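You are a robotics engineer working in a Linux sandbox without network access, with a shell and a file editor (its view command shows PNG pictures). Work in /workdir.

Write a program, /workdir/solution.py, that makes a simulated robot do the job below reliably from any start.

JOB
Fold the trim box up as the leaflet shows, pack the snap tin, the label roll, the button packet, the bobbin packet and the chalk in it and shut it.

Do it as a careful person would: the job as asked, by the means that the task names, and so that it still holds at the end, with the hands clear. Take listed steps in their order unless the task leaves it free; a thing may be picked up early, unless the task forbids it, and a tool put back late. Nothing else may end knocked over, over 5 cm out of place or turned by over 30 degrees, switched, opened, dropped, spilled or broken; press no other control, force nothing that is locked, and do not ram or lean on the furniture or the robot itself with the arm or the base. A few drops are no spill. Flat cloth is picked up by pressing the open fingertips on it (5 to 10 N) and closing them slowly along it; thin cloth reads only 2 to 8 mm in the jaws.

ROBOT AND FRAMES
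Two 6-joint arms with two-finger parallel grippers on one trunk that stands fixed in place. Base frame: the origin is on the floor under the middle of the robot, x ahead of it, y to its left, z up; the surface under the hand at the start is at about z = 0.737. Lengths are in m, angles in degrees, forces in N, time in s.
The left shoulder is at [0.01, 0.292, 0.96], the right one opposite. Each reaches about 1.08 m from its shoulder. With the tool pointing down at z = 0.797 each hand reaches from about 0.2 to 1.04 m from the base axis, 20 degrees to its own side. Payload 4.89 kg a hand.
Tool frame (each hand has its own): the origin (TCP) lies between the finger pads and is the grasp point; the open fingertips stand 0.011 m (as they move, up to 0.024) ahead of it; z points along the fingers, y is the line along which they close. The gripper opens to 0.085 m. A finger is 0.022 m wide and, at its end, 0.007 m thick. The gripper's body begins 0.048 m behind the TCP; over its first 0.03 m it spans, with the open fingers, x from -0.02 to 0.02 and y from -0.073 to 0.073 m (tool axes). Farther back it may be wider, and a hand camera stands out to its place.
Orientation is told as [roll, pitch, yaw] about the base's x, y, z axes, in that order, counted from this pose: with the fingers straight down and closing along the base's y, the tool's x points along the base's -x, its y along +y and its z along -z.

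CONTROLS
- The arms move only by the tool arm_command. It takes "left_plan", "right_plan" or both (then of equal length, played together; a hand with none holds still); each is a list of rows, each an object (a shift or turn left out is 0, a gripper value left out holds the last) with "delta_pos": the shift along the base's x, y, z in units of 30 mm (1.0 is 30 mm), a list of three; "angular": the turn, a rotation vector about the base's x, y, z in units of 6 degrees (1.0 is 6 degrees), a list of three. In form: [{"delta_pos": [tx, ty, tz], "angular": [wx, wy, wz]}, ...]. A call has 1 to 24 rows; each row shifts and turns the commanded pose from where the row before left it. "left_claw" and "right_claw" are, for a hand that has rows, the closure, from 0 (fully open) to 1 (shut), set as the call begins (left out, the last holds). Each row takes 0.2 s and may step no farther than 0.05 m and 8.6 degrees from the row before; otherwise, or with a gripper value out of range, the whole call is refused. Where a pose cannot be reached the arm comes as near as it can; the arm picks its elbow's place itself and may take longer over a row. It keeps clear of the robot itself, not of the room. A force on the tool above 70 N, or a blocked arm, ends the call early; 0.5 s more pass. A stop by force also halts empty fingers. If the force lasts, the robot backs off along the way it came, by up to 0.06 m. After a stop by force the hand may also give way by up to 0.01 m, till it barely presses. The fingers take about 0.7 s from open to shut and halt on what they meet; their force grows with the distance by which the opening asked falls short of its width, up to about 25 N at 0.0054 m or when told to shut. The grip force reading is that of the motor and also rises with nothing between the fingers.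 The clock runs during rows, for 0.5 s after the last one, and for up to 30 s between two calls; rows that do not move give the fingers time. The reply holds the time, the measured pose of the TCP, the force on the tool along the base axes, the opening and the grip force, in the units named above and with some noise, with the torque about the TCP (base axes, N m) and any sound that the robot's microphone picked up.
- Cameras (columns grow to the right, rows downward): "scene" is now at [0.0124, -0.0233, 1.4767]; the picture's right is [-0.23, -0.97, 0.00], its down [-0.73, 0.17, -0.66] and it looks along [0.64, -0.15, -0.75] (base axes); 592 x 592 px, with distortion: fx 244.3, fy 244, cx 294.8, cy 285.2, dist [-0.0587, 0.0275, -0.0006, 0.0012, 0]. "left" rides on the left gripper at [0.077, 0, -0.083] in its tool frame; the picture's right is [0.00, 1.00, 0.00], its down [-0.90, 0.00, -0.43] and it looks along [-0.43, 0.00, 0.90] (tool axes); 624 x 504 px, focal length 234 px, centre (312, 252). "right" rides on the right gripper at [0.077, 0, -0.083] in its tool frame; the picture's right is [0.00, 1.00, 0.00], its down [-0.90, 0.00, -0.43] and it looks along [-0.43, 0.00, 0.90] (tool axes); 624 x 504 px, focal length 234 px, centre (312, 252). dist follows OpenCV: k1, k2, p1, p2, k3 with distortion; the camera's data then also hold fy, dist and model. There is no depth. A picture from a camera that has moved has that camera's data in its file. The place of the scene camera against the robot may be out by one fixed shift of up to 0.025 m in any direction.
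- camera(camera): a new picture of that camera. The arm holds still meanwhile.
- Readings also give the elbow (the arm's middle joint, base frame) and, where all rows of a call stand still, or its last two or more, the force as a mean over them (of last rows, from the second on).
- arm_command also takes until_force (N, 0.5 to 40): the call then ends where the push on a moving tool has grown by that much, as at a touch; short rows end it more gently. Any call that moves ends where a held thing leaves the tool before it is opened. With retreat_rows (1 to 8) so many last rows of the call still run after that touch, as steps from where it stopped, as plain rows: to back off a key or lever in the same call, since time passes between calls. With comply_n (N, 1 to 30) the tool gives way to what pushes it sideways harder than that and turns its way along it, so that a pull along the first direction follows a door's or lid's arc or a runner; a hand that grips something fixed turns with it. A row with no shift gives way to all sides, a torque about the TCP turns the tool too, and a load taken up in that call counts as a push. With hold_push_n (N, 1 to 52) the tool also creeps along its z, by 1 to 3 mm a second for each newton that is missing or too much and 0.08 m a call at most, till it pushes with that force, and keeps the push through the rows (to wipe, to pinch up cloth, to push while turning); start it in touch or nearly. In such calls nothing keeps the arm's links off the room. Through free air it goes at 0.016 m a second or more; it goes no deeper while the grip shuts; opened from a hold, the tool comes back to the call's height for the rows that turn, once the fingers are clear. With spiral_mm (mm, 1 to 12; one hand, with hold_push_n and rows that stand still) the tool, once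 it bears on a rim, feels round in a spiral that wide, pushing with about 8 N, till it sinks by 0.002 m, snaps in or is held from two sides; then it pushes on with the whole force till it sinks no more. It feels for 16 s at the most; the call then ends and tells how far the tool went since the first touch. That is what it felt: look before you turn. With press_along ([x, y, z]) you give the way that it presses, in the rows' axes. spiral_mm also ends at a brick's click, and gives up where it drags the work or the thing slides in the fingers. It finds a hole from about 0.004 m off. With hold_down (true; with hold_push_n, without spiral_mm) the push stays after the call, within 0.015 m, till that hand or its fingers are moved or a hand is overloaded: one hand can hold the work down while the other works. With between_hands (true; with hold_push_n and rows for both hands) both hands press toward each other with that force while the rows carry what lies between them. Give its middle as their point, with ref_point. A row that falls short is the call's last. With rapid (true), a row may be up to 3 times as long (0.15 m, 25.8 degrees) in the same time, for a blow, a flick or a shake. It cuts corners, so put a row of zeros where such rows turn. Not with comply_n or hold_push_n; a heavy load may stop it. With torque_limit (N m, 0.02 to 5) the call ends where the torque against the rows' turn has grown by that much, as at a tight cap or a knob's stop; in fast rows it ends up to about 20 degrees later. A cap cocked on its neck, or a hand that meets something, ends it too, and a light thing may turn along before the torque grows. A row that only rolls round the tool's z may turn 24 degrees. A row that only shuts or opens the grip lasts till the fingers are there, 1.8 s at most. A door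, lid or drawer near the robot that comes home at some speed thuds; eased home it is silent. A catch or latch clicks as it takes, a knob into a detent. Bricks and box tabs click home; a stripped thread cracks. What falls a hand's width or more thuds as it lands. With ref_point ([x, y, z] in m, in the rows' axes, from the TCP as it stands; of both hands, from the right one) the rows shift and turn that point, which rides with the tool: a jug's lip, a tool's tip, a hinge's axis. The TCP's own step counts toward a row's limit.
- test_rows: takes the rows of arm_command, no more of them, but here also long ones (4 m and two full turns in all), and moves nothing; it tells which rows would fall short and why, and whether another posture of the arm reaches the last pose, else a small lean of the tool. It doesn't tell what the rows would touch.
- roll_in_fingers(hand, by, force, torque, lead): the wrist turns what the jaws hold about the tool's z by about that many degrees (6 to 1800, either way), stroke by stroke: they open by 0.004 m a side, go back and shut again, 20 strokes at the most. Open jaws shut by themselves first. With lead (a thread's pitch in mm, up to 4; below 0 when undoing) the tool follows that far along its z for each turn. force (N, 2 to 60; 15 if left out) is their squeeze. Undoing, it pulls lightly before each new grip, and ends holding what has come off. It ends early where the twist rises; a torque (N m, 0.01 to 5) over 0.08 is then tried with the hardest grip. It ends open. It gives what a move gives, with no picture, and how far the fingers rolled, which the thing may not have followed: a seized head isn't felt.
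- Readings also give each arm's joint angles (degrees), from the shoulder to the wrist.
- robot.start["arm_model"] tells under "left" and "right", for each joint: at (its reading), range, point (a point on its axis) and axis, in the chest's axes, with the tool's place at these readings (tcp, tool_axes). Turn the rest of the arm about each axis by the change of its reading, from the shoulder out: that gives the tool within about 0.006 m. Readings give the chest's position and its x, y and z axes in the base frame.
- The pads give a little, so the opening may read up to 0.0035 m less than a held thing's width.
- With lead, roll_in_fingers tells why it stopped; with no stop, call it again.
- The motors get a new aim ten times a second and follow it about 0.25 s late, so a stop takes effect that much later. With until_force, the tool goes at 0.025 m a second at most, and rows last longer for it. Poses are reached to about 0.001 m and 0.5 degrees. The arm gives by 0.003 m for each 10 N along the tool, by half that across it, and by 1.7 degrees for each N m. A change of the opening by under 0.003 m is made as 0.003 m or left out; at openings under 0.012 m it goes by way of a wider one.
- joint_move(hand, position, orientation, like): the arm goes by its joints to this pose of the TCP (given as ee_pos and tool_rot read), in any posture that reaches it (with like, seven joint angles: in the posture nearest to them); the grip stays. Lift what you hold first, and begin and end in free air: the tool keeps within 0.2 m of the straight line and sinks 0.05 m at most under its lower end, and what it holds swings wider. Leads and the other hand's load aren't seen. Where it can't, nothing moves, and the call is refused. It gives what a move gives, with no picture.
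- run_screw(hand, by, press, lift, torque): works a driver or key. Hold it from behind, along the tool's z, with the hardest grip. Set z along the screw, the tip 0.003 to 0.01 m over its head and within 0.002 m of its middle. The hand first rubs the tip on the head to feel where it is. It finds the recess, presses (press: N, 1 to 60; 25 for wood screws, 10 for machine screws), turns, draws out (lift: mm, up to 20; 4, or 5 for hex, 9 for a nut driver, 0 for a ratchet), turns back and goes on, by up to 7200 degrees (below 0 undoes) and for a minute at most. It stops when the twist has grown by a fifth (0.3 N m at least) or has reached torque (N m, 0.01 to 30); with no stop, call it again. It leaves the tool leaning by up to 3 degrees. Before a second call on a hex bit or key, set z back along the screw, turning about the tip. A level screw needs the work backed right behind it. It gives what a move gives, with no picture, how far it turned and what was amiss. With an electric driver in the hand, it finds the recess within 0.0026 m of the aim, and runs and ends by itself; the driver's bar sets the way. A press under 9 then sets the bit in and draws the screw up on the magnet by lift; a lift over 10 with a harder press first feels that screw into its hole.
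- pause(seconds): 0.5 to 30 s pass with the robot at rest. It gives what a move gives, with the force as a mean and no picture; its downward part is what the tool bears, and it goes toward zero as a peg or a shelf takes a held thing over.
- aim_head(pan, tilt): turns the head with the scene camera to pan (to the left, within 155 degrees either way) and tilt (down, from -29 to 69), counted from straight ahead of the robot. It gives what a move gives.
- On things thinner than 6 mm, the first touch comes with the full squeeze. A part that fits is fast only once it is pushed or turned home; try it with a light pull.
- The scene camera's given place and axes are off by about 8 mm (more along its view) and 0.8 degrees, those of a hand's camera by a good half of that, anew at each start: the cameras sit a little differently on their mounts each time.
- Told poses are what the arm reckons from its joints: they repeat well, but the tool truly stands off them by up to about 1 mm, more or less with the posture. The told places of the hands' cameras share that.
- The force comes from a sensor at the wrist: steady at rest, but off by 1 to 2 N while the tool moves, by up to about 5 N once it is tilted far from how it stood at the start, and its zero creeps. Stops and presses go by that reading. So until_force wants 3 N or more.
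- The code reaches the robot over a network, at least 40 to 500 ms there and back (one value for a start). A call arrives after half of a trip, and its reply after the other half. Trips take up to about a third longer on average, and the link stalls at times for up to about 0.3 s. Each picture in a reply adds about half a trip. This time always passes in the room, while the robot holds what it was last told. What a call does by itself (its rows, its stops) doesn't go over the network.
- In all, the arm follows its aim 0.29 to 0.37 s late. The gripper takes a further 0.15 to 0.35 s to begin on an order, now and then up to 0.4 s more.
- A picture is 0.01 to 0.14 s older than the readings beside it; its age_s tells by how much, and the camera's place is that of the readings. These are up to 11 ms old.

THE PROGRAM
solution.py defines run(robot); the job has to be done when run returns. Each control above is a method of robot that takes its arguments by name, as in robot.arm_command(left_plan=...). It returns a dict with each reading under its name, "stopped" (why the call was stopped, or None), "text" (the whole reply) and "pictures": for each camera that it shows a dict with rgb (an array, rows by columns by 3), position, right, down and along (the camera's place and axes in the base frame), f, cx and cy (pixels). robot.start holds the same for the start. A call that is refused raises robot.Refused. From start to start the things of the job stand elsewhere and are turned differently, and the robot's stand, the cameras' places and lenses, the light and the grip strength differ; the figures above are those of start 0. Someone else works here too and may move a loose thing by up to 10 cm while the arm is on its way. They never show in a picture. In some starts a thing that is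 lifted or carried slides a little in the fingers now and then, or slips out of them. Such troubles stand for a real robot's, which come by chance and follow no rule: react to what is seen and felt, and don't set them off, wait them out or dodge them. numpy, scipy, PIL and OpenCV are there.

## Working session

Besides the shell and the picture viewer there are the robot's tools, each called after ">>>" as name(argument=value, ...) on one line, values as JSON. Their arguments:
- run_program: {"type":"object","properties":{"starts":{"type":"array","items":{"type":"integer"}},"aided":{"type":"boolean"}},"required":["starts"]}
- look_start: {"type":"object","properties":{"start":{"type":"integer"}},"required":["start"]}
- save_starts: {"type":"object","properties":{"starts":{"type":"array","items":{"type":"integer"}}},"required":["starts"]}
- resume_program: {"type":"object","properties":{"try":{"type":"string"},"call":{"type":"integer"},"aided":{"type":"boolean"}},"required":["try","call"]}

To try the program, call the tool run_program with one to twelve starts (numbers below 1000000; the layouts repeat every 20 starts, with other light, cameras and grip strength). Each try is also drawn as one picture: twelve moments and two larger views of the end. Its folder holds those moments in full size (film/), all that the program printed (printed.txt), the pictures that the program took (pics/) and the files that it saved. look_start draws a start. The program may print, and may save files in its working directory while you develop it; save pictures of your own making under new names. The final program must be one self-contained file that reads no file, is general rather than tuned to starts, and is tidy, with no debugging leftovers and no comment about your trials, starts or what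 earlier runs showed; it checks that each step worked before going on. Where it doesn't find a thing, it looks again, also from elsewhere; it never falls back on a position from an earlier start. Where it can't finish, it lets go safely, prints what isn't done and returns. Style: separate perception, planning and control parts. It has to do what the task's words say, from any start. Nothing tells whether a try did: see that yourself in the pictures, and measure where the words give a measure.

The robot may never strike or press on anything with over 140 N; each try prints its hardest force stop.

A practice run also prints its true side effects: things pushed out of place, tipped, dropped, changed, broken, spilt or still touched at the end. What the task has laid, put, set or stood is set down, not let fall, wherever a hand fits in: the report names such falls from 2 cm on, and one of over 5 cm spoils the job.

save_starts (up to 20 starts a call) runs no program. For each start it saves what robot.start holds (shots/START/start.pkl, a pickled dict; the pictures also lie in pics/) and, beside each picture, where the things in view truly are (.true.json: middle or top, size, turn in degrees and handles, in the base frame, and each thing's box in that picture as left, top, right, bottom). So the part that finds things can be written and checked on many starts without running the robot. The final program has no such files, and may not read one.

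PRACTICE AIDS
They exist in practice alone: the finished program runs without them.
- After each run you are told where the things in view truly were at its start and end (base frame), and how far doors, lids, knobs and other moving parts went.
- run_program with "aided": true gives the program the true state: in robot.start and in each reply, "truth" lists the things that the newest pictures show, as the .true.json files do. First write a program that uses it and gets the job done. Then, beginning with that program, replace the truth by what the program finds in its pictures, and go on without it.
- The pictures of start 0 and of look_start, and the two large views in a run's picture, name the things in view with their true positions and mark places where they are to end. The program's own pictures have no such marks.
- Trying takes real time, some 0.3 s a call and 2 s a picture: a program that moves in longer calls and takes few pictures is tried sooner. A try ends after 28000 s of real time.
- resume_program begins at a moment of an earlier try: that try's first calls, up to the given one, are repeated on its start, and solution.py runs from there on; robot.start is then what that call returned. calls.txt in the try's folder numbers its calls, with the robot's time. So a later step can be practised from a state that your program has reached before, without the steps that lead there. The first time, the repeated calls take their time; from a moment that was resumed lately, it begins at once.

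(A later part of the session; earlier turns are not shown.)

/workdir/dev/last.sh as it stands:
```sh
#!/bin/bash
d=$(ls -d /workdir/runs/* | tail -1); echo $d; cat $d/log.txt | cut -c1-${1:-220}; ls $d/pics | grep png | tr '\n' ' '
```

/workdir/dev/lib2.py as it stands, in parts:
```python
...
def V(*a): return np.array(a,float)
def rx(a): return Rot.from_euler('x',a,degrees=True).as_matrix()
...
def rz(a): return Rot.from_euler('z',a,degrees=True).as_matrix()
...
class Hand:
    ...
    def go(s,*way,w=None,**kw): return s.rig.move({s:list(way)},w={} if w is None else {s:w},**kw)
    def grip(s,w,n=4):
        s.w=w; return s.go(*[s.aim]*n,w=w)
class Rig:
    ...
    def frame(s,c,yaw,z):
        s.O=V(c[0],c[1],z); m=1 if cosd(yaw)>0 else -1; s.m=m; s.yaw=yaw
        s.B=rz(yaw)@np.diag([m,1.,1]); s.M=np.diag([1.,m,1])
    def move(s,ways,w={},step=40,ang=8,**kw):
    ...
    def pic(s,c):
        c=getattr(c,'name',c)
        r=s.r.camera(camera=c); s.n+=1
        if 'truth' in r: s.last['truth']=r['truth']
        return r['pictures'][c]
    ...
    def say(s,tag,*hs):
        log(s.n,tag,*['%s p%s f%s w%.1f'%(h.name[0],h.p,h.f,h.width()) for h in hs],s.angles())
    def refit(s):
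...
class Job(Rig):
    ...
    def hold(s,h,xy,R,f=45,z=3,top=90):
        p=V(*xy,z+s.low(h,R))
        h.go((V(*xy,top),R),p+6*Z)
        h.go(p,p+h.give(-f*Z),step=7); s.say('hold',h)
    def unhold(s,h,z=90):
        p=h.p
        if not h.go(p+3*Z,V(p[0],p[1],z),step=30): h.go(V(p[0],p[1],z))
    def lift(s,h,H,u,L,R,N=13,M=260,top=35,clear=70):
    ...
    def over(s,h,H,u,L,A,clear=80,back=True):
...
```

>>> run_program(starts=[19,5,8,10,39], aided=true)

```text
start 19: the program ran to its end; ended at 46 s after 25 calls; force stops 0; side effects: none; picture: runs/015_start19/film.png
truly, at the start (base frame, m): trim box middle [0.625, -0.13, 0.751], turned -2.0 degrees; snap tin middle [0.608, -0.37, 0.759], turned 141.0 degrees; trim box inside top [0.625, -0.128, 0.753], turned -2.0 degrees; label roll middle [0.634, 0.273, 0.76], turned 129.0 degrees; button packet middle [0.475, -0.363, 0.76], turned -119.0 degrees; bobbin packet middle [0.776, -0.394, 0.76], turned 1.0 degrees; chalk middle [0.928, 0.217, 0.758], turned -156.0 degrees; trim box left lid wing middle [0.527, 0.093, 0.751], turned to 0.0 degrees (shut 90.0, open 0.0); trim box lid middle [0.632, 0.086, 0.751], turned to 0.0 degrees (shut 90.0, open 0.0); trim box lid flap middle [0.635, 0.187, 0.751], turned to 0.0 degrees (shut 90.0, open 0.0); trim box left back ear middle [0.513, -0.016, 0.751], turned to 0.0 degrees (shut 90.0, open 0.0); trim box back wall middle [0.629, -0.019, 0.751], turned to -0.0 degrees (shut 90.0, open 0.0); trim box right lid wing middle [0.738, 0.086, 0.751], turned to 0.0 degrees (shut 90.0, open 0.0); trim box left front ear middle [0.506, -0.239, 0.751], turned to -0.0 degrees (shut 90.0, open 0.0); trim box inner wall middle [0.62, -0.295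, 0.751], turned to 0.0 degrees (shut 90.0, open 0.0); trim box wall top middle [0.621, -0.268, 0.751], turned to -0.0 degrees (shut 90.0, open 0.0)
truly, at the end (base frame, m): trim box middle [0.625, -0.129, 0.751], turned -2.0 degrees; snap tin middle [0.608, -0.37, 0.759], turned 141.0 degrees; trim box inside top [0.625, -0.128, 0.753], turned -2.0 degrees; label roll middle [0.634, 0.273, 0.76], turned 129.0 degrees; button packet middle [0.475, -0.363, 0.76], turned -119.0 degrees; bobbin packet middle [0.776, -0.394, 0.76], turned 1.0 degrees; chalk middle [0.928, 0.217, 0.758], turned -156.0 degrees; trim box left side middle [0.526, -0.126, 0.774], turned to 71.9 degrees (shut 90.0, open 0.0); trim box back wall middle [0.628, -0.019, 0.751], turned to -0.0 degrees (shut 90.0, open 0.0); trim box right side middle [0.741, -0.133, 0.751], turned to 0.0 degrees (shut 90.0, open 0.0); trim box left front ear middle [0.523, -0.239, 0.774], turned to -0.1 degrees (shut 90.0, open 0.0); trim box left back ear middle [0.53, -0.016, 0.774], turned to -0.1 degrees (shut 90.0, open 0.0); trim box right back ear middle [0.744, -0.023, 0.751], turned to 0.0 degrees (shut 90.0, open 0.0); trim box front wall middle [0.622, -0.24, 0.751], turned to 0.0 degrees (shut 90.0, open 0.0); trim box wall top middle [0.621, -0.268, 0.751], turned to -0.0 degrees (shut 90.0, open 0.0); trim box right front ear middle [0.737, -0.245, 0.751], turned to 0.0 degrees (shut 90.0, open 0.0)
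truly, parts that move: trim box left lid wing turns from 90 (shut) to 0 (open) degrees: 0 at the start, 0 to 0 on the way, 0 at the end; trim box lid turns from 90 (shut) to 0 (open) degrees: 0 at the start, 0 to 0 on the way, -0 at the end; trim box lid flap turns from 90 (shut) to 0 (open) degrees: 0 at the start, 0 to 0 on the way, 0 at the end; trim box left back ear turns from 90 (shut) to 0 (open) degrees: 0 at the start, -0.1 to 0 on the way, -0.1 at the end; trim box back wall turns from 90 (shut) to 0 (open) degrees: -0 at the start, -0 to -0 on the way, -0 at the end; trim box right lid wing turns from 90 (shut) to 0 (open) degrees: 0 at the start, 0 to 0 on the way, 0 at the end; trim box left front ear turns from 90 (shut) to 0 (open) degrees: -0 at the start, -0.1 to -0 on the way, -0.1 at the end; trim box inner wall turns from 90 (shut) to 0 (open) degrees: 0 at the start, 0 to 0 on the way, 0 at the end

start 5: the program ran to its end; ended at 46 s after 21 calls; force stops 0; side effects: none; picture: runs/015_start5/film.png
truly, at the start (base frame, m): trim box middle [0.683, 0.009, 0.739], turned 9.0 degrees; snap tin middle [0.654, -0.256, 0.747], turned 71.0 degrees; trim box inside top [0.683, 0.011, 0.74], turned 9.0 degrees; label roll middle [0.554, 0.38, 0.747], turned 65.0 degrees; button packet middle [0.548, -0.209, 0.747], turned 149.0 degrees; bobbin packet middle [0.834, -0.306, 0.748], turned 7.0 degrees; chalk middle [0.791, 0.458, 0.746], turned 22.0 degrees; trim box left front ear middle [0.587, -0.121, 0.739], turned to -0.0 degrees (shut 90.0, open 0.0); trim box lid flap middle [0.631, 0.322, 0.739], turned to 0.0 degrees (shut 90.0, open 0.0); trim box lid middle [0.647, 0.222, 0.739], turned to 0.0 degrees (shut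 90.0, open 0.0); trim box right lid wing middle [0.751, 0.243, 0.739], turned to 0.0 degrees (shut 90.0, open 0.0); trim box inner wall middle [0.71, -0.154, 0.739], turned to 0.0 degrees (shut 90.0, open 0.0); trim box left lid wing middle [0.543, 0.208, 0.739], turned to 0.0 degrees (shut 90.0, open 0.0); trim box wall top middle [0.706, -0.127, 0.739], turned to -0.0 degrees (shut 90.0, open 0.0); trim box left side middle [0.569, -0.01, 0.739], turned to 0.0 degrees (shut 90.0, open 0.0); trim box front wall middle [0.701, -0.1, 0.739], turned to -0.0 degrees (shut 90.0, open 0.0)
truly, at the end (base frame, m): trim box middle [0.682, 0.009, 0.739], turned 10.0 degrees; snap tin middle [0.654, -0.256, 0.747], turned 71.0 degrees; trim box inside top [0.682, 0.011, 0.74], turned 10.0 degrees; label roll middle [0.554, 0.38, 0.747], turned 65.0 degrees; button packet middle [0.548, -0.209, 0.747], turned 149.0 degrees; bobbin packet middle [0.834, -0.306, 0.748], turned 7.0 degrees; chalk middle [0.791, 0.458, 0.746], turned 22.0 degrees; trim box left side middle [0.586, -0.007, 0.762], turned to 74.4 degrees (shut 90.0, open 0.0); trim box back wall middle [0.664, 0.119, 0.739], turned to -0.0 degrees (shut 90.0, open 0.0); trim box right side middle [0.797, 0.028, 0.739], turned to 0.0 degrees (shut 90.0, open 0.0); trim box left front ear middle [0.604, -0.118, 0.762], turned to -0.1 degrees (shut 90.0, open 0.0); trim box left back ear middle [0.568, 0.102, 0.762], turned to -0.1 degrees (shut 90.0, open 0.0); trim box right back ear middle [0.778, 0.137, 0.739], turned to 0.0 degrees (shut 90.0, open 0.0); trim box front wall middle [0.701, -0.1, 0.739], turned to 0.0 degrees (shut 90.0, open 0.0); trim box wall top middle [0.705, -0.127, 0.739], turned to -0.0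 degrees (shut 90.0, open 0.0); trim box right front ear middle [0.815, -0.082, 0.739], turned to 0.0 degrees (shut 90.0, open 0.0)
truly, parts that move: trim box left front ear turns from 90 (shut) to 0 (open) degrees: -0 at the start, -0.1 to -0 on the way, -0.1 at the end; trim box lid flap turns from 90 (shut) to 0 (open) degrees: 0 at the start, 0 to 0 on the way, 0 at the end; trim box lid turns from 90 (shut) to 0 (open) degrees: 0 at the start, 0 to 0 on the way, -0 at the end; trim box right lid wing turns from 90 (shut) to 0 (open) degrees: 0 at the start, 0 to 0 on the way, 0 at the end; trim box inner wall turns from 90 (shut) to 0 (open) degrees: 0 at the start, 0 to 0 on the way, 0 at the end; trim box left lid wing turns from 90 (shut) to 0 (open) degrees: 0 at the start, 0 to 0 on the way, 0 at the end; trim box wall top turns from 90 (shut) to 0 (open) degrees: -0 at the start, -0 to -0 on the way, -0 at the end; trim box left side turns from 90 (shut) to 0 (open) degrees: 0 at the start, 0 to 134.2 on the way, 74.4 at the end

start 8: the program ran to its end; ended at 42 s after 21 calls; force stops 0; side effects: none; picture: runs/015_start8/film.png
truly, at the start (base frame, m): trim box middle [0.692, -0.073, 0.745], turned 12.0 degrees; snap tin middle [0.877, -0.319, 0.753], turned 24.0 degrees; trim box inside top [0.692, -0.071, 0.747], turned 12.0 degrees; label roll middle [0.726, 0.37, 0.754], turned -150.0 degrees; button packet middle [0.761, -0.325, 0.754], turned 36.0 degrees; bobbin packet middle [0.668, -0.472, 0.754], turned 52.0 degrees; chalk middle [0.86, 0.203, 0.752], turned -155.0 degrees; trim box lid middle [0.648, 0.139, 0.745], turned to 0.0 degrees (shut 90.0, open 0.0); trim box lid flap middle [0.628, 0.238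, 0.745], turned to 0.0 degrees (shut 90.0, open 0.0); trim box right lid wing middle [0.751, 0.163, 0.745], turned to 0.0 degrees (shut 90.0, open 0.0); trim box left lid wing middle [0.544, 0.12, 0.745], turned to 0.0 degrees (shut 90.0, open 0.0); trim box back wall middle [0.67, 0.036, 0.745], turned to -0.0 degrees (shut 90.0, open 0.0); trim box right back ear middle [0.783, 0.058, 0.745], turned to 0.0 degrees (shut 90.0, open 0.0); trim box left back ear middle [0.557, 0.011, 0.745], turned to 0.0 degrees (shut 90.0, open 0.0); trim box left front ear middle [0.602, -0.207, 0.745], turned to -0.0 degrees (shut 90.0, open 0.0); trim box inner wall middle [0.726, -0.235, 0.745], turned to 0.0 degrees (shut 90.0, open 0.0)
truly, at the end (base frame, m): trim box middle [0.692, -0.072, 0.745], turned 12.0 degrees; snap tin middle [0.877, -0.319, 0.753], turned 24.0 degrees; trim box inside top [0.691, -0.071, 0.747], turned 12.0 degrees; label roll middle [0.726, 0.37, 0.754], turned -150.0 degrees; button packet middle [0.761, -0.325, 0.754], turned 36.0 degrees; bobbin packet middle [0.668, -0.472, 0.754], turned 52.0 degrees; chalk middle [0.86, 0.203, 0.752], turned -155.0 degrees; trim box left side middle [0.595, -0.093, 0.769], turned to 73.3 degrees (shut 90.0, open 0.0); trim box back wall middle [0.669, 0.036, 0.745], turned to 0.0 degrees (shut 90.0, open 0.0); trim box right side middle [0.805, -0.049, 0.745], turned to 0.0 degrees (shut 90.0, open 0.0); trim box left front ear middle [0.618, -0.203, 0.768], turned to -0.3 degrees (shut 90.0, open 0.0); trim box left back ear middle [0.573, 0.015, 0.768], turned to -0.3 degrees (shut 90.0, open 0.0); trim box right back ear middle [0.782, 0.059, 0.745], turned to 0.0 degrees (shut 90.0, open 0.0); trim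 box front wall middle [0.714, -0.181, 0.745], turned to 0.0 degrees (shut 90.0, open 0.0); trim box wall top middle [0.72, -0.208, 0.745], turned to -0.0 degrees (shut 90.0, open 0.0); trim box right front ear middle [0.828, -0.159, 0.745], turned to 0.0 degrees (shut 90.0, open 0.0)
truly, parts that move: trim box lid turns from 90 (shut) to 0 (open) degrees: 0 at the start, 0 to 0 on the way, -0 at the end; trim box lid flap turns from 90 (shut) to 0 (open) degrees: 0 at the start, 0 to 0 on the way, 0 at the end; trim box right lid wing turns from 90 (shut) to 0 (open) degrees: 0 at the start, 0 to 0 on the way, 0 at the end; trim box left lid wing turns from 90 (shut) to 0 (open) degrees: 0 at the start, 0 to 0 on the way, 0 at the end; trim box back wall turns from 90 (shut) to 0 (open) degrees: -0 at the start, -0 to -0 on the way, 0 at the end; trim box right back ear turns from 90 (shut) to 0 (open) degrees: 0 at the start, 0 to 0 on the way, 0 at the end; trim box left back ear turns from 90 (shut) to 0 (open) degrees: 0 at the start, -0.3 to 0 on the way, -0.3 at the end; trim box left front ear turns from 90 (shut) to 0 (open) degrees: -0 at the start, -0.3 to -0 on the way, -0.3 at the end

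start 10: the program ran to its end; ended at 39 s after 21 calls; force stops 0; side effects: none; picture: runs/015_start10/film.png
truly, at the start (base frame, m): trim box middle [0.623, 0.198, 0.74], turned 174.0 degrees; snap tin middle [0.839, -0.234, 0.748], turned -1.0 degrees; trim box inside top [0.623, 0.196, 0.742], turned 174.0 degrees; label roll middle [0.611, 0.542, 0.749], turned 78.0 degrees; button packet middle [0.762, -0.264, 0.749], turned -56.0 degrees; bobbin packet middle [0.526, -0.207, 0.749], turned 146.0 degrees; chalk middle [0.489, 0.429, 0.747], turned -63.0 degrees; trim box right front ear middle [0.519, 0.321, 0.74], turned to -0.0 degrees (shut 90.0, open 0.0); trim box lid flap middle [0.592, -0.118, 0.74], turned to 0.0 degrees (shut 90.0, open 0.0); trim box right side middle [0.508, 0.209, 0.74], turned to 0.0 degrees (shut 90.0, open 0.0); trim box front wall middle [0.634, 0.308, 0.74], turned to -0.0 degrees (shut 90.0, open 0.0); trim box wall top middle [0.637, 0.335, 0.74], turned to -0.0 degrees (shut 90.0, open 0.0); trim box inner wall middle [0.639, 0.362, 0.74], turned to 0.0 degrees (shut 90.0, open 0.0); trim box left lid wing middle [0.706, -0.031, 0.74], turned to 0.0 degrees (shut 90.0, open 0.0); trim box lid middle [0.602, -0.017, 0.74], turned to 0.0 degrees (shut 90.0, open 0.0); trim box right lid wing middle [0.496, -0.01, 0.74], turned to 0.0 degrees (shut 90.0, open 0.0)
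truly, at the end (base frame, m): trim box middle [0.623, 0.197, 0.74], turned 174.0 degrees; snap tin middle [0.839, -0.234, 0.748], turned -1.0 degrees; trim box inside top [0.623, 0.195, 0.742], turned 174.0 degrees; label roll middle [0.611, 0.542, 0.749], turned 78.0 degrees; button packet middle [0.762, -0.264, 0.749], turned -56.0 degrees; bobbin packet middle [0.526, -0.207, 0.749], turned 146.0 degrees; chalk middle [0.489, 0.429, 0.747], turned -63.0 degrees; trim box right side middle [0.524, 0.207, 0.763], turned to 72.3 degrees (shut 90.0, open 0.0); trim box back wall middle [0.612, 0.087, 0.74], turned to -0.0 degrees (shut 90.0, open 0.0); trim box left side middle [0.738, 0.185, 0.74], turned to 0.0 degrees (shut 90.0, open 0.0); trim box right front ear middle [0.536, 0.319, 0.763], turned to 0.0 degrees (shut 90.0, open 0.0); trim box right back ear middle [0.513, 0.097, 0.763], turned to 0.0 degrees (shut 90.0, open 0.0); trim box left back ear middle [0.727, 0.076, 0.74], turned to 0.0 degrees (shut 90.0, open 0.0); trim box front wall middle [0.634, 0.307, 0.74], turned to 0.0 degrees (shut 90.0, open 0.0); trim box wall top middle [0.637, 0.335, 0.74], turned to -0.0 degrees (shut 90.0, open 0.0); trim box left front ear middle [0.749, 0.297, 0.74], turned to 0.0 degrees (shut 90.0, open 0.0)
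truly, parts that move: trim box right front ear turns from 90 (shut) to 0 (open) degrees: -0 at the start, -0 to -0 on the way, 0 at the end; trim box lid flap turns from 90 (shut) to 0 (open) degrees: 0 at the start, 0 to 0 on the way, 0 at the end; trim box right side turns from 90 (shut) to 0 (open) degrees: 0 at the start, 0 to 133.2 on the way, 72.3 at the end; trim box front wall turns from 90 (shut) to 0 (open) degrees: -0 at the start, -0 to -0 on the way, 0 at the end; trim box wall top turns from 90 (shut) to 0 (open) degrees: -0 at the start, -0 to -0 on the way, -0 at the end; trim box inner wall turns from 90 (shut) to 0 (open) degrees: 0 at the start, 0 to 0 on the way, 0 at the end; trim box left lid wing turns from 90 (shut) to 0 (open) degrees: 0 at the start, 0 to 0 on the way, 0 at the end; trim box lid turns from 90 (shut) to 0 (open) degrees: 0 at the start, 0 to 0 on the way, -0 at the end

start 39: the program ran to its end; ended at 45 s after 21 calls; force stops 0; side effects: none; picture: runs/015_start39/film.png
truly, at the start (base frame, m): trim box middle [0.625, -0.13, 0.741], turned -2.0 degrees; snap tin middle [0.608, -0.37, 0.749], turned 141.0 degrees; trim box inside top [0.625, -0.128, 0.743], turned -2.0 degrees; label roll middle [0.634, 0.273, 0.75], turned 128.0 degrees; button packet middle [0.475, -0.364, 0.75], turned -119.0 degrees; bobbin packet middle [0.776, -0.394, 0.75], turned 1.0 degrees; chalk middle [0.928, 0.216, 0.748], turned -156.0 degrees; trim box lid flap middle [0.635, 0.187, 0.741], turned to 0.0 degrees (shut 90.0, open 0.0); trim box lid middle [0.632, 0.086, 0.741], turned to 0.0 degrees (shut 90.0, open 0.0); trim box left lid wing middle [0.527, 0.093, 0.741], turned to 0.0 degrees (shut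 90.0, open 0.0); trim box right lid wing middle [0.738, 0.086, 0.741], turned to 0.0 degrees (shut 90.0, open 0.0); trim box inner wall middle [0.62, -0.295, 0.741], turned to 0.0 degrees (shut 90.0, open 0.0); trim box wall top middle [0.621, -0.268, 0.741], turned to -0.0 degrees (shut 90.0, open 0.0); trim box left front ear middle [0.506, -0.239, 0.741], turned to -0.0 degrees (shut 90.0, open 0.0); trim box back wall middle [0.629, -0.019, 0.741], turned to -0.0 degrees (shut 90.0, open 0.0); trim box front wall middle [0.622, -0.241, 0.741], turned to -0.0 degrees (shut 90.0, open 0.0)
truly, at the end (base frame, m): trim box middle [0.624, -0.129, 0.741], turned -2.0 degrees; snap tin middle [0.608, -0.37, 0.749], turned 141.0 degrees; trim box inside top [0.624, -0.128, 0.743], turned -2.0 degrees; label roll middle [0.634, 0.273, 0.75], turned 128.0 degrees; button packet middle [0.475, -0.364, 0.75], turned -119.0 degrees; chalk middle [0.928, 0.216, 0.748], turned -156.0 degrees; trim box left side middle [0.526, -0.126, 0.765], turned to 73.8 degrees (shut 90.0, open 0.0); trim box back wall middle [0.628, -0.019, 0.741], turned to -0.0 degrees (shut 90.0, open 0.0); trim box right side middle [0.74, -0.133, 0.741], turned to 0.0 degrees (shut 90.0, open 0.0); trim box left front ear middle [0.522, -0.239, 0.764], turned to -1.3 degrees (shut 90.0, open 0.0); trim box left back ear middle [0.529, -0.016, 0.764], turned to -1.3 degrees (shut 90.0, open 0.0); trim box right back ear middle [0.743, -0.023, 0.741], turned to 0.0 degrees (shut 90.0, open 0.0); trim box front wall middle [0.621, -0.24, 0.741], turned to 0.0 degrees (shut 90.0, open 0.0); trim box wall top middle [0.62, -0.268, 0.741], turned to 0.0 degrees (shut 90.0, open 0.0); trim box right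 front ear middle [0.736, -0.245, 0.741], turned to 0.0 degrees (shut 90.0, open 0.0); trim box lid middle [0.631, 0.087, 0.741], turned to 0.0 degrees (shut 90.0, open 0.0)
truly, parts that move: trim box lid flap turns from 90 (shut) to 0 (open) degrees: 0 at the start, 0 to 0 on the way, 0 at the end; trim box lid turns from 90 (shut) to 0 (open) degrees: 0 at the start, 0 to 0 on the way, 0 at the end; trim box left lid wing turns from 90 (shut) to 0 (open) degrees: 0 at the start, 0 to 0 on the way, 0 at the end; trim box right lid wing turns from 90 (shut) to 0 (open) degrees: 0 at the start, 0 to 0 on the way, 0 at the end; trim box inner wall turns from 90 (shut) to 0 (open) degrees: 0 at the start, 0 to 0 on the way, 0 at the end; trim box wall top turns from 90 (shut) to 0 (open) degrees: -0 at the start, -0 to -0 on the way, 0 at the end; trim box left front ear turns from 90 (shut) to 0 (open) degrees: -0 at the start, -1.3 to -0 on the way, -1.3 at the end; trim box back wall turns from 90 (shut) to 0 (open) degrees: -0 at the start, -0 to -0 on the way, -0 at the end
```

```bash
cd /workdir; for d in $(ls -d runs/* | tail -5); do echo $d; cut -c1-150 $d/log.txt; done
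```

```text
runs/015_start10
frame 623.1 197.9 174.20 z 738.8
4 hold r p[19.5 20.4  6.3] f[ -1.6   0.8 -42.1] w0.0  box[-0.1 -0.1  1.2] y174 t0
frame 623.1 198.0 174.28 z 738.8
7 table l p[-156.9   -9.4   -0.8] f[-0.6  1.  -4.9] w0.0  box[-0.1 -0.   1.2] y174 t0
8 edge 47.9 l p[-150.4   -9.6   -0.7] f[12.2 -1.3 -2. ] w0.0  box[-0.1 -0.   1.2] y174 t0
9 stage1 l p[-153.2   -9.5    1. ] f[-0.2 -0.2 -0.4] w0.0  rs=0.8 box[-0.1 -0.   1.2] y174 t0
10 stage2 l p[-142.7   -9.7   25.3] f[12.7  0.4 -1.4] w0.0  rs=32.9 box[ 0.9 -0.1  1.2] y174 t0
11 over l p[-77.4  -9.8  29.6] f[ 3.  -1.8 -3. ] w0.0  rs=132.3 box[ 0.9 -0.1  1.2] y174 t0
12 rest  rs=66.3 box[ 0.9 -0.1  1.2] y174 t0
14 over l p[-76.7 -10.1  29.5] f[ 2.4  1.  -2.9] w0.0  rs=133 box[ 0.9 -0.1  1.2] y174 t0
15 rest  rs=70.3 box[ 0.9 -0.1  1.2] y174 t0
17 over l p[-77.1 -10.2  29.2] f[ 1.9 -0.6 -3.2] w0.0  rs=133.2 box[ 0.9 -0.1  1.2] y174 t0
18 rest  rs=72.3 box[ 0.9 -0.1  1.2] y174 t0
runs/015_start19
frame 625.1 -129.7 -1.85 z 749.8
4 hold l p[19.7 20.   6.7] f[ -0.5  -0.1 -44.3] w0.0  box[-0.  -0.4  1.2] y-2 t0
frame 625.3 -129.9 -1.69 z 749.8
7 table r p[-158.4   -9.7   -0.4] f[-0.1  0.6 -3.2] w0.0  box[-0.3 -0.1  1.2] y-2 t0
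8 edge 47.9 r p[-150.4  -10.1    0.2] f[10.1 -0.1 -1. ] w0.0  box[-0.3 -0.1  1.2] y-2 t0
9 stage1 r p[-154.1  -10.1    1.4] f[-0.3 -0.2 -0.1] w0.0  box[-0.3 -0.1  1.2] y-2 t0
10 stage2 r p[-139.   -10.    26.5] f[0.2 0.  0.5] w0.0  box[-0.3 -0.1  1.2] y-2 t0
12 edge 47.7 r p[-150.2  -10.2   -0.4] f[11.9 -0.2 -2.3] w0.0  box[-0.3 -0.1  1.2] y-2 t0
13 stage1 r p[-153.7   -9.9    1.5] f[-0.1 -0.4  0. ] w0.0  ls=1.3 box[-0.3 -0.1  1.2] y-2 t0
14 stage2 r p[-142.6   -9.9   25.1] f[10.8  0.  -1. ] w0.0  ls=33.1 box[ 0.7 -0.1  1.2] y-2 t0
15 over r p[-77.9  -9.7  29.7] f[ 2.3  0.1 -4. ] w0.0  ls=132.2 box[ 0.7 -0.1  1.2] y-2 t0
16 rest  ls=66.2 box[ 0.7 -0.1  1.2] y-2 t0
18 over r p[-77.4  -9.6  28.8] f[ 2.6 -1.3 -3.1] w0.0  ls=133.8 box[ 0.7 -0.1  1.2] y-2 t0
19 rest  ls=69.5 box[ 0.7 -0.1  1.2] y-2 t0
21 over r p[-77.2  -9.8  28.4] f[ 2.9 -0.2 -3.5] w0.0  ls=134.2 box[ 0.7 -0.1  1.2] y-2 t0
22 rest  ls=71.9 box[ 0.7 -0.1  1.2] y-2 t0
runs/015_start39
frame 624.9 -130.3 -1.91 z 739.8
4 hold l p[20.  20.4  6.6] f[ -2.9  -0.3 -41. ] w0.0  box[0.1 0.3 1.2] y-2 t0
frame 625.1 -130.2 -1.83 z 739.8
7 table r p[-157.8   -9.    -0.6] f[ 1.8  0.3 -6. ] w0.0  box[-0.1  0.2  1.2] y-2 t0
8 edge 47.9 r p[-150.4   -8.9   -0.2] f[10.5 -0.5 -1.5] w0.0  box[-0.1  0.2  1.2] y-2 t0
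9 stage1 r p[-154.4   -8.8    0.8] f[-0.1  0.2  0. ] w0.0  ls=0.9 box[-0.1  0.2  1.2] y-2 t0
10 stage2 r p[-143.1   -8.9   25.2] f[10.3 -1.2 -0.1] w0.0  ls=32.5 box[-0.1  0.2  1.2] y-2 t0
11 over r p[-78.4  -8.7  29.4] f[ 2.4 -0.4 -4.3] w0.0  ls=132 box[-0.1  0.2  1.2] y-2 t0
12 rest  ls=66.8 box[-0.1  0.2  1.2] y-2 t0
14 over r p[-76.8  -9.   28.5] f[ 3.9 -0.8 -3.8] w0.0  ls=134.5 box[-0.1  0.2  1.2] y-2 t0
15 rest  ls=71.1 lfe=-0.9 lbe=-0.8 box[-0.1  0.2  1.2] y-2 t0
17 over r p[-77.   -8.5  28.1] f[ 3.9 -0.6 -3.8] w0.0  ls=134.8 lfe=-1 lbe=-1 box[-0.1  0.2  1.2] y-2 t0
18 rest  ls=73.8 lfe=-1.3 lbe=-1.3 box[-0.1  0.2  1.2] y-2 t0
runs/015_start5
frame 683.2 8.7 9.21 z 737.2
4 hold l p[19.5 19.9  6.7] f[ -0.9   1.6 -43.7] w0.0  box[-0.1  0.3  1.8] y9 t0
frame 683.0 8.9 9.38 z 737.2
7 table r p[-157.4  -10.1   -0.6] f[ 0.5  0.9 -6.8] w0.0  box[0.  0.1 1.8] y9 t0
8 edge 48.0 r p[-150.5   -9.8   -0.5] f[12.4  0.9 -2.3] w0.0  box[0.  0.1 1.8] y9 t0
9 stage1 r p[-153.9   -9.7    0.7] f[ 0.1  0.4 -0.4] w0.0  ls=0.9 box[0.  0.1 1.8] y9 t0
10 stage2 r p[-143.1   -9.8   24.8] f[10.5  0.1 -0.3] w0.0  ls=32.6 box[0.  0.1 1.8] y10 t0
11 over r p[-77.3 -10.   28.9] f[ 2.9 -0.7 -3.3] w0.0  ls=133.4 box[0.  0.1 1.8] y10 t0
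12 rest  ls=68.1 box[0.  0.1 1.8] y10 t0
14 over r p[-77.4 -10.3  28.6] f[ 2.5 -0.6 -3.4] w0.0  ls=133.8 box[0.  0.1 1.8] y10 t0
15 rest  ls=71.9 box[0.  0.1 1.8] y10 t0
17 over r p[-77.4 -10.4  28.4] f[ 3.  -0.4 -3.9] w0.0  ls=134.2 box[0.  0.1 1.8] y10 t0
18 rest  ls=74.5 box[0.  0.1 1.8] y10 t0
runs/015_start8
frame 692.0 -72.9 11.72 z 743.8
4 hold l p[19.4 20.1  6.1] f[ -1.7  -1.2 -41.2] w0.0  box[-0.1 -0.1  1.2] y12 t0
frame 692.1 -72.9 11.82 z 743.8
7 table r p[-157.8   -9.8   -0.1] f[-0.8 -0.2 -4.6] w0.0  box[-0.1 -0.   1.2] y12 t0
8 edge 48.1 r p[-150.6  -10.     0.3] f[10.7  0.1 -2.1] w0.0  box[-0.1 -0.   1.2] y12 t0
9 stage1 r p[-153.7  -10.1    0.8] f[-0.  -0.7  0.1] w0.0  ls=1.2 box[-0.1 -0.   1.2] y12 t0
10 stage2 r p[-142.9  -10.    25.7] f[10.2  0.2 -0.7] w0.0  ls=33.7 box[-0.1 -0.   1.2] y12 t0
11 over r p[-78.5  -9.8  29.3] f[ 1.5 -1.5 -4.2] w0.0  ls=132.6 box[-0.1 -0.   1.2] y12 t0
12 rest  ls=67.1 box[-0.1 -0.   1.2] y12 t0
14 over r p[-78.  -10.4  29.1] f[ 2.6 -1.7 -2.9] w0.0  ls=133.4 box[-0.1 -0.   1.2] y12 t0
15 rest  ls=70.7 box[-0.1 -0.   1.2] y12 t0
17 over r p[-77.3 -10.3  28.9] f[ 2.2 -1.7 -4.4] w0.0  ls=134.2 box[-0.1 -0.   1.2] y12 t0
18 rest  ls=73.3 box[-0.1 -0.   1.2] y12 t0
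```

```bash
cd /workdir && cat > dev/e5.py <<'E'
def run(robot):
    b=Job(robot); b.pic('scene'); b.refit(); F,K=b.F,b.K
    RK=rx(-25)@rz(-90)@R0
    b.move({K:[(V(0,90,170),RK)],F:[(V(-130,-80,170),R0)]},w={K:0,F:0})
    for sg,lo in ((-1,60),(1,95)):
        b.hold(K,(-sg*20,20),RK)
        b.pic(F); b.refit()
        if b.lift(F,(sg*91.5,-10),(-sg,0),48,R0):
            b.over(F,(sg*91.5,-10),(-sg,0),48,133,back=False)
            top=F.aim
            P=lambda d,z:V(sg*(91.5+11+d),-10,z)
            for k in range(4):
                cyc=[P(-12,35),P(0,37),P(26,33),P(26,33),P(0,37),P(-14,34),top,top] if lo<90 else [P(-12,35),P(0,37),P(0,37),P(-14,34),top,top]
                F.go(*cyc*3); b.say('top',F)
                F.go(P(-12,35),P(0,37)); b.say('90',F); F.go(P(30,33)); b.say('rest')
                if k<3: F.go(P(0,37),P(-14,34),top)
            F.go(V(sg*130,-10,90),V(sg*130,-130,120))
        b.unhold(K)
        F.go(V(-sg*130,-130,150))
E
cat dev/lib2.py dev/e5.py > solution.py
```

```text
(no output)
```

>>> run_program(starts=[19], aided=true)

```text
start 19: the program ran to its end; ended at 120 s after 60 calls; force stops 0; side effects: none; picture: runs/016_start19/film.png
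truly, at the start (base frame, m): trim box middle [0.625, -0.13, 0.751], turned -2.0 degrees; snap tin middle [0.608, -0.37, 0.759], turned 141.0 degrees; trim box inside top [0.625, -0.128, 0.753], turned -2.0 degrees; label roll middle [0.634, 0.273, 0.76], turned 129.0 degrees; button packet middle [0.475, -0.363, 0.76], turned -119.0 degrees; bobbin packet middle [0.776, -0.394, 0.76], turned 1.0 degrees; chalk middle [0.928, 0.217, 0.758], turned -156.0 degrees; trim box left lid wing middle [0.527, 0.093, 0.751], turned to 0.0 degrees (shut 90.0, open 0.0); trim box lid middle [0.632, 0.086, 0.751], turned to 0.0 degrees (shut 90.0, open 0.0); trim box lid flap middle [0.635, 0.187, 0.751], turned to 0.0 degrees (shut 90.0, open 0.0); trim box left back ear middle [0.513, -0.016, 0.751], turned to 0.0 degrees (shut 90.0, open 0.0); trim box back wall middle [0.629, -0.019, 0.751], turned to -0.0 degrees (shut 90.0, open 0.0); trim box right lid wing middle [0.738, 0.086, 0.751], turned to 0.0 degrees (shut 90.0, open 0.0); trim box left front ear middle [0.506, -0.239, 0.751], turned to -0.0 degrees (shut 90.0, open 0.0); trim box inner wall middle [0.62, -0.295, 0.751], turned to 0.0 degrees (shut 90.0, open 0.0); trim box wall top middle [0.621, -0.268, 0.751], turned to -0.0 degrees (shut 90.0, open 0.0)
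truly, at the end (base frame, m): trim box middle [0.624, -0.13, 0.751], turned -2.0 degrees; snap tin middle [0.608, -0.37, 0.759], turned 141.0 degrees; trim box inside top [0.624, -0.128, 0.753], turned -2.0 degrees; label roll middle [0.634, 0.273, 0.76], turned 129.0 degrees; button packet middle [0.475, -0.363, 0.76], turned -119.0 degrees; bobbin packet middle [0.776, -0.394, 0.76], turned 1.0 degrees; chalk middle [0.928, 0.217, 0.758], turned -156.0 degrees; trim box left side middle [0.528, -0.127, 0.775], turned to 78.3 degrees (shut 90.0, open 0.0); trim box back wall middle [0.627, -0.019, 0.751], turned to 0.0 degrees (shut 90.0, open 0.0); trim box left back ear middle [0.531, -0.016, 0.775], turned to -0.5 degrees (shut 90.0, open 0.0); trim box right side middle [0.72, -0.133, 0.775], turned to 79.8 degrees (shut 90.0, open 0.0); trim box left front ear middle [0.524, -0.239, 0.775], turned to -0.5 degrees (shut 90.0, open 0.0); trim box right back ear middle [0.724, -0.022, 0.775], turned to -1.1 degrees (shut 90.0, open 0.0); trim box front wall middle [0.62, -0.24, 0.751], turned to 0.0 degrees (shut 90.0, open 0.0); trim box wall top middle [0.62, -0.268, 0.751], turned to -0.0 degrees (shut 90.0, open 0.0); trim box right front ear middle [0.717, -0.245, 0.775], turned to -1.0 degrees (shut 90.0, open 0.0)
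truly, parts that move: trim box left lid wing turns from 90 (shut) to 0 (open) degrees: 0 at the start, 0 to 0 on the way, 0 at the end; trim box lid turns from 90 (shut) to 0 (open) degrees: 0 at the start, 0 to 0 on the way, -0 at the end; trim box lid flap turns from 90 (shut) to 0 (open) degrees: 0 at the start, 0 to 0 on the way, 0 at the end; trim box left back ear turns from 90 (shut) to 0 (open) degrees: 0 at the start, -0.5 to 0 on the way, -0.5 at the end; trim box back wall turns from 90 (shut) to 0 (open) degrees: -0 at the start, -0 to -0 on the way, 0 at the end; trim box right lid wing turns from 90 (shut) to 0 (open) degrees: 0 at the start, 0 to 0 on the way, 0 at the end; trim box left front ear turns from 90 (shut) to 0 (open) degrees: -0 at the start, -0.5 to -0 on the way, -0.5 at the end; trim box inner wall turns from 90 (shut) to 0 (open) degrees: 0 at the start, 0 to 0 on the way, -0 at the end
```

```bash
cd /workdir && dev/last.sh 110
```

```text
/workdir/runs/016_start19
frame 625.1 -129.7 -1.85 z 749.8
4 hold l p[20.1 19.9  6.8] f[ -3.5   0.7 -41.8] w0.0  box[-0.  -0.4  1.2] y-2 t0
frame 625.3 -130.2 -1.70 z 749.8
7 table r p[-158.   -10.    -0.4] f[-0.1  0.2 -4. ] w0.0  box[-0.3  0.2  1.2] y-2 t0
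8 edge 47.9 r p[-150.4   -9.5    0. ] f[ 9.8 -0.1 -1.2] w0.0  box[-0.3  0.2  1.2] y-2 t0
9 stage1 r p[-154.7   -8.9    1.3] f[-0.2  0.2  0.1] w0.0  box[-0.3  0.2  1.2] y-2 t0
10 stage2 r p[-139.1   -9.4   26.8] f[-0.2  0.1  0.2] w0.0  box[-0.3  0.2  1.2] y-2 t0
12 edge 47.8 r p[-150.3   -9.7   -0.4] f[12.8  0.1 -1.9] w0.0  box[-0.3  0.2  1.2] y-2 t0
13 stage1 r p[-153.4   -9.4    1.1] f[-0.2 -0.1  0. ] w0.0  ls=1.1 box[-0.3  0.2  1.2] y-2 t0
14 stage2 r p[-142.8   -9.5   25.5] f[11.1 -0.3 -0.9] w0.0  ls=33.4 box[-0.3  0.2  1.2] y-2 t0
15 over r p[-77.7  -9.3  29.4] f[ 2.5  0.6 -3.5] w0.0  ls=132.9 box[0.7 0.3 1.2] y-2 t0
16 top r p[-78.1  -9.   28. ] f[ 4.5  0.2 -1.5] w0.0  ls=134.1 box[-0.3  0.2  1.2] y-2 t0
17 90 r p[-103.    -9.5   37.2] f[ 0.6 -0.4  0.2] w0.0  ls=91.1 box[-0.3  0.2  1.2] y-2 t0
18 rest  ls=71.9 box[-0.3  0.2  1.2] y-2 t0
20 top r p[-77.8  -9.3  28.1] f[ 4.6 -1.1 -1.4] w0.0  ls=134.2 box[-0.3  0.2  1.2] y-2 t0
21 90 r p[-103.2   -9.3   36.5] f[ 0.4 -0.4 -0.1] w0.0  ls=91.5 box[-0.3  0.2  1.2] y-2 t0
22 rest  ls=75.7 box[-0.3  0.2  1.2] y-2 t0
24 top r p[-77.9  -9.5  28.1] f[ 3.4 -0.4 -0.9] w0.0  ls=134.3 lfe=-0.5 lbe=-0.5 box[-0.3  0.2  1.2] y-2 t0
25 90 r p[-102.8   -9.7   37.2] f[0.6 0.1 0.5] w0.0  ls=91.9 lfe=-0.5 lbe=-0.5 box[-0.3  0.2  1.2] y-2 t0
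26 rest  ls=77.6 lfe=-0.5 lbe=-0.5 box[-0.3  0.2  1.2] y-2 t0
28 top r p[-78.   -9.5  28.2] f[ 3.5 -0.6 -0.9] w0.0  ls=134 lfe=-0.5 lbe=-0.5 box[-0.3  0.2  1.2] y-2 t0
29 90 r p[-102.9   -9.7   37.1] f[ 0.7 -0.2 -0.2] w0.0  ls=91.7 lfe=-0.5 lbe=-0.5 box[-0.3  0.2  1.2] y-2 t0
30 rest  ls=78.4 lfe=-0.5 lbe=-0.5 box[-0.3  0.2  1.2] y-2 t0
35 hold l p[-20.6  19.8   6.5] f[  0.3  -1.3 -43.1] w0.0  ls=78.3 lbe=-0.5 lfe=-0.5 box[-0.3  0.2  1.2] y-2 t0
frame 624.6 -129.6 -1.61 z 749.8
38 table r p[155.6  -9.3  -0.4] f[ 0.8  0.6 -5.7] w0.0  ls=78.3 lbe=-0.5 lfe=-0.5 box[ 0.4 -0.4  1.2] y-2 t0
39 edge 48.1 r p[150.6  -9.2  -0.1] f[-14.9  -0.7  -1.4] w0.0  ls=78.3 lbe=-0.5 lfe=-0.5 box[ 0.4 -0.4  1.2] y
40 stage1 r p[152.7  -9.3   1. ] f[ 0.1 -0.9 -0.4] w0.0  rs=1.1 ls=78.3 lbe=-0.5 lfe=-0.5 box[ 0.4 -0.4  1.2] 
41 stage2 r p[142.2  -9.5  26.2] f[-11.8  -1.   -1.6] w0.0  rs=34.5 ls=78.3 lbe=-0.5 lfe=-0.5 box[-0.6 -0.4  1
42 over r p[76.8 -9.5 28.2] f[-5.2 -0.3 -2.8] w0.0  rs=134.9 ls=78.3 rfe=-0.8 lbe=-0.5 rbe=-0.8 lfe=-0.5 box[-
43 top r p[77.2 -9.1 27.5] f[-5.5  0.9 -2.2] w0.0  rs=135.5 ls=78.3 rfe=-2.1 lbe=-0.5 rbe=-2.1 lfe=-0.5 box[-0
44 90 r p[101.4  -9.   36.7] f[-0.6 -0.   0. ] w0.0  rs=93.4 ls=78.3 rfe=-1.2 lbe=-0.5 rbe=-1.3 lfe=-0.5 box[-
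45 rest  rs=73.3 ls=78.3 lbe=-0.5 rfe=-1.2 rbe=-1.3 lfe=-0.5 box[-0.6 -0.4  1.2] y-2 t0
47 top r p[76.7 -8.5 27.6] f[-6.  -0.1 -2.2] w0.0  rs=135.7 ls=78.3 rfe=-2.4 lbe=-0.5 rbe=-2.4 lfe=-0.5 box[-0
48 90 r p[101.4  -8.9  36.8] f[-0.2 -0.6  0. ] w0.0  rs=93.2 ls=78.3 rfe=-1.2 lbe=-0.5 rbe=-1.2 lfe=-0.5 box[-
49 rest  rs=77.2 ls=78.3 lbe=-0.5 rfe=-1.2 rbe=-1.2 lfe=-0.5 box[-0.6 -0.4  1.2] y-2 t0
51 top r p[76.4 -8.3 27.5] f[-6.5  0.  -2.5] w0.0  rs=136.1 ls=78.3 rfe=-2.9 lbe=-0.5 rbe=-2.9 lfe=-0.5 box[-0
52 90 r p[101.5  -8.6  37. ] f[-0.7  0.2  0.2] w0.0  rs=93.2 ls=78.3 rfe=-1.1 lbe=-0.5 rbe=-1.1 lfe=-0.5 box[-
53 rest  rs=78.9 ls=78.3 lbe=-0.5 rfe=-1.1 rbe=-1.1 lfe=-0.5 box[-0.6 -0.4  1.2] y-2 t0
55 top r p[76.5 -7.7 27.4] f[-6.2  0.6 -2. ] w0.0  rs=136.1 ls=78.3 rfe=-3.1 lbe=-0.5 rbe=-3.1 lfe=-0.5 box[-0
56 90 r p[101.7  -7.9  36.7] f[-0.4 -1.  -0.1] w0.0  rs=93.1 ls=78.3 lbe=-0.5 rfe=-1 rbe=-1.1 lfe=-0.5 box[-0.
57 rest  rs=79.8 ls=78.3 lbe=-0.5 rfe=-1 rbe=-1.1 lfe=-0.5 box[-0.6 -0.4  1.2] y-2 t0
000_left.png 000_right.png 000_scene.png 001_scene.png 006_right.png 046_right.png 
```

```bash
cd /workdir
tail -3 runs/016_start19/calls.txt | cut -c1-100
cat >> dev/lib2.py <<'E'
    def ear(s,h,sx,sy,R,dwell=5):
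        P=lambda x,y,z=25:V(sx*x,sy*y,z)
        h.go((P(168,120,85),R),P(168,120),w=70)
        h.go(P(130,122),P(108,113),P(96,97),P(94,70),step=15); s.say('ear swept',h)
        h.w=8; h.go(P(93,70),P(92,70),*[P(90,70)]*dwell,w=8); s.say('ear pinched',h)
        h.grip(24,3); h.go(P(90,70,85)); s.say('ear rest')
E
cat > dev/e6.py <<'E'
def run(robot):
    b=Job(robot); b.frame((625,-130),-2,749.4); b.pic('scene'); b.refit(); F,K=b.F,b.K
    RK=rx(-30)@rz(-90)@R0; RF=rz(90)@R0
    F.go((V(-130,-130,150),RF))
    b.hold(K,(0,45),RK)
    b.pic(F)
    b.ear(F,-1,-1,RF)
    b.pic(F)
    b.ear(F,1,-1,RF,20)
    b.pic(F); b.pic(K); b.refit()
    if b.lift(F,(0,-86.5),(0,1),99.5,RF,N=9,clear=85):
        F.go(V(0,-162,70),V(0,-130,72),V(0,-95,72),step=12); b.say('up',F); b.pic(K)
        F.go(V(0,-150,68),V(0,-185,58),step=20); b.say('rest',F); b.pic(K)
E
cat dev/lib2.py dev/e6.py > solution.py
```

```text
58 115.4 s arm_command
59 117.0 s arm_command
60 120.0 s arm_command
```

>>> resume_program(try="runs/016_start19", call=60, aided=true)

```text
start 19: the program ran to its end; ended at 164 s after 27 calls; force stops 0; side effects: kit box is still touched; picture: runs/017_start19/film.png
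truly, at the start (base frame, m): trim box middle [0.625, -0.13, 0.751], turned -2.0 degrees; snap tin middle [0.608, -0.37, 0.759], turned 141.0 degrees; trim box inside top [0.625, -0.128, 0.753], turned -2.0 degrees; label roll middle [0.634, 0.273, 0.76], turned 129.0 degrees; button packet middle [0.475, -0.363, 0.76], turned -119.0 degrees; bobbin packet middle [0.776, -0.394, 0.76], turned 1.0 degrees; chalk middle [0.928, 0.217, 0.758], turned -156.0 degrees; trim box left lid wing middle [0.527, 0.093, 0.751], turned to 0.0 degrees (shut 90.0, open 0.0); trim box lid middle [0.632, 0.086, 0.751], turned to 0.0 degrees (shut 90.0, open 0.0); trim box lid flap middle [0.635, 0.187, 0.751], turned to 0.0 degrees (shut 90.0, open 0.0); trim box left back ear middle [0.513, -0.016, 0.751], turned to 0.0 degrees (shut 90.0, open 0.0); trim box back wall middle [0.629, -0.019, 0.751], turned to -0.0 degrees (shut 90.0, open 0.0); trim box right lid wing middle [0.738, 0.086, 0.751], turned to 0.0 degrees (shut 90.0, open 0.0); trim box left front ear middle [0.506, -0.239, 0.751], turned to -0.0 degrees (shut 90.0, open 0.0); trim box inner wall middle [0.62, -0.295, 0.751], turned to 0.0 degrees (shut 90.0, open 0.0); trim box wall top middle [0.621, -0.268, 0.751], turned to -0.0 degrees (shut 90.0, open 0.0)
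truly, at the end (base frame, m): trim box middle [0.624, -0.13, 0.751], turned -2.0 degrees; snap tin middle [0.608, -0.371, 0.759], turned 141.0 degrees; trim box inside top [0.624, -0.128, 0.753], turned -2.0 degrees; label roll middle [0.634, 0.273, 0.76], turned 129.0 degrees; button packet middle [0.475, -0.363, 0.76], turned -119.0 degrees; bobbin packet middle [0.776, -0.394, 0.76], turned 1.0 degrees; chalk middle [0.928, 0.217, 0.758], turned -156.0 degrees; trim box inner wall middle [0.62, -0.272, 0.806], turned to 2.2 degrees (shut 90.0, open 0.0); trim box back wall middle [0.627, -0.019, 0.751], turned to 0.0 degrees (shut 90.0, open 0.0); trim box wall top middle [0.62, -0.255, 0.784], turned to 11.6 degrees (shut 90.0, open 0.0); trim box front wall middle [0.621, -0.235, 0.767], turned to 39.6 degrees (shut 90.0, open 0.0); trim box left back ear middle [0.53, -0.017, 0.774], turned to -0.5 degrees (shut 90.0, open 0.0); trim box right back ear middle [0.724, -0.023, 0.775], turned to -1.0 degrees (shut 90.0, open 0.0); trim box left side middle [0.527, -0.127, 0.775], turned to 77.8 degrees (shut 90.0, open 0.0); trim box right side middle [0.72, -0.133, 0.775], turned to 79.2 degrees (shut 90.0, open 0.0); trim box left front ear middle [0.553, -0.21, 0.781], turned to 91.0 degrees (shut 90.0, open 0.0)
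truly, parts that move: trim box left lid wing turns from 90 (shut) to 0 (open) degrees: 0 at the start, 0 to 0 on the way, 0 at the end; trim box lid turns from 90 (shut) to 0 (open) degrees: 0 at the start, 0 to 0 on the way, -0 at the end; trim box lid flap turns from 90 (shut) to 0 (open) degrees: 0 at the start, 0 to 0 on the way, 0 at the end; trim box left back ear turns from 90 (shut) to 0 (open) degrees: 0 at the start, -0.5 to 0 on the way, -0.5 at the end; trim box back wall turns from 90 (shut) to 0 (open) degrees: -0 at the start, -0 to -0 on the way, 0 at the end; trim box right lid wing turns from 90 (shut) to 0 (open) degrees: 0 at the start, 0 to 0 on the way, 0 at the end; trim box left front ear turns from 90 (shut) to 0 (open) degrees: -0 at the start, -0.5 to 169.7 on the way, 91 at the end; trim box inner wall turns from 90 (shut) to 0 (open) degrees: 0 at the start, 0 to 8.5 on the way, 2.2 at the end
```

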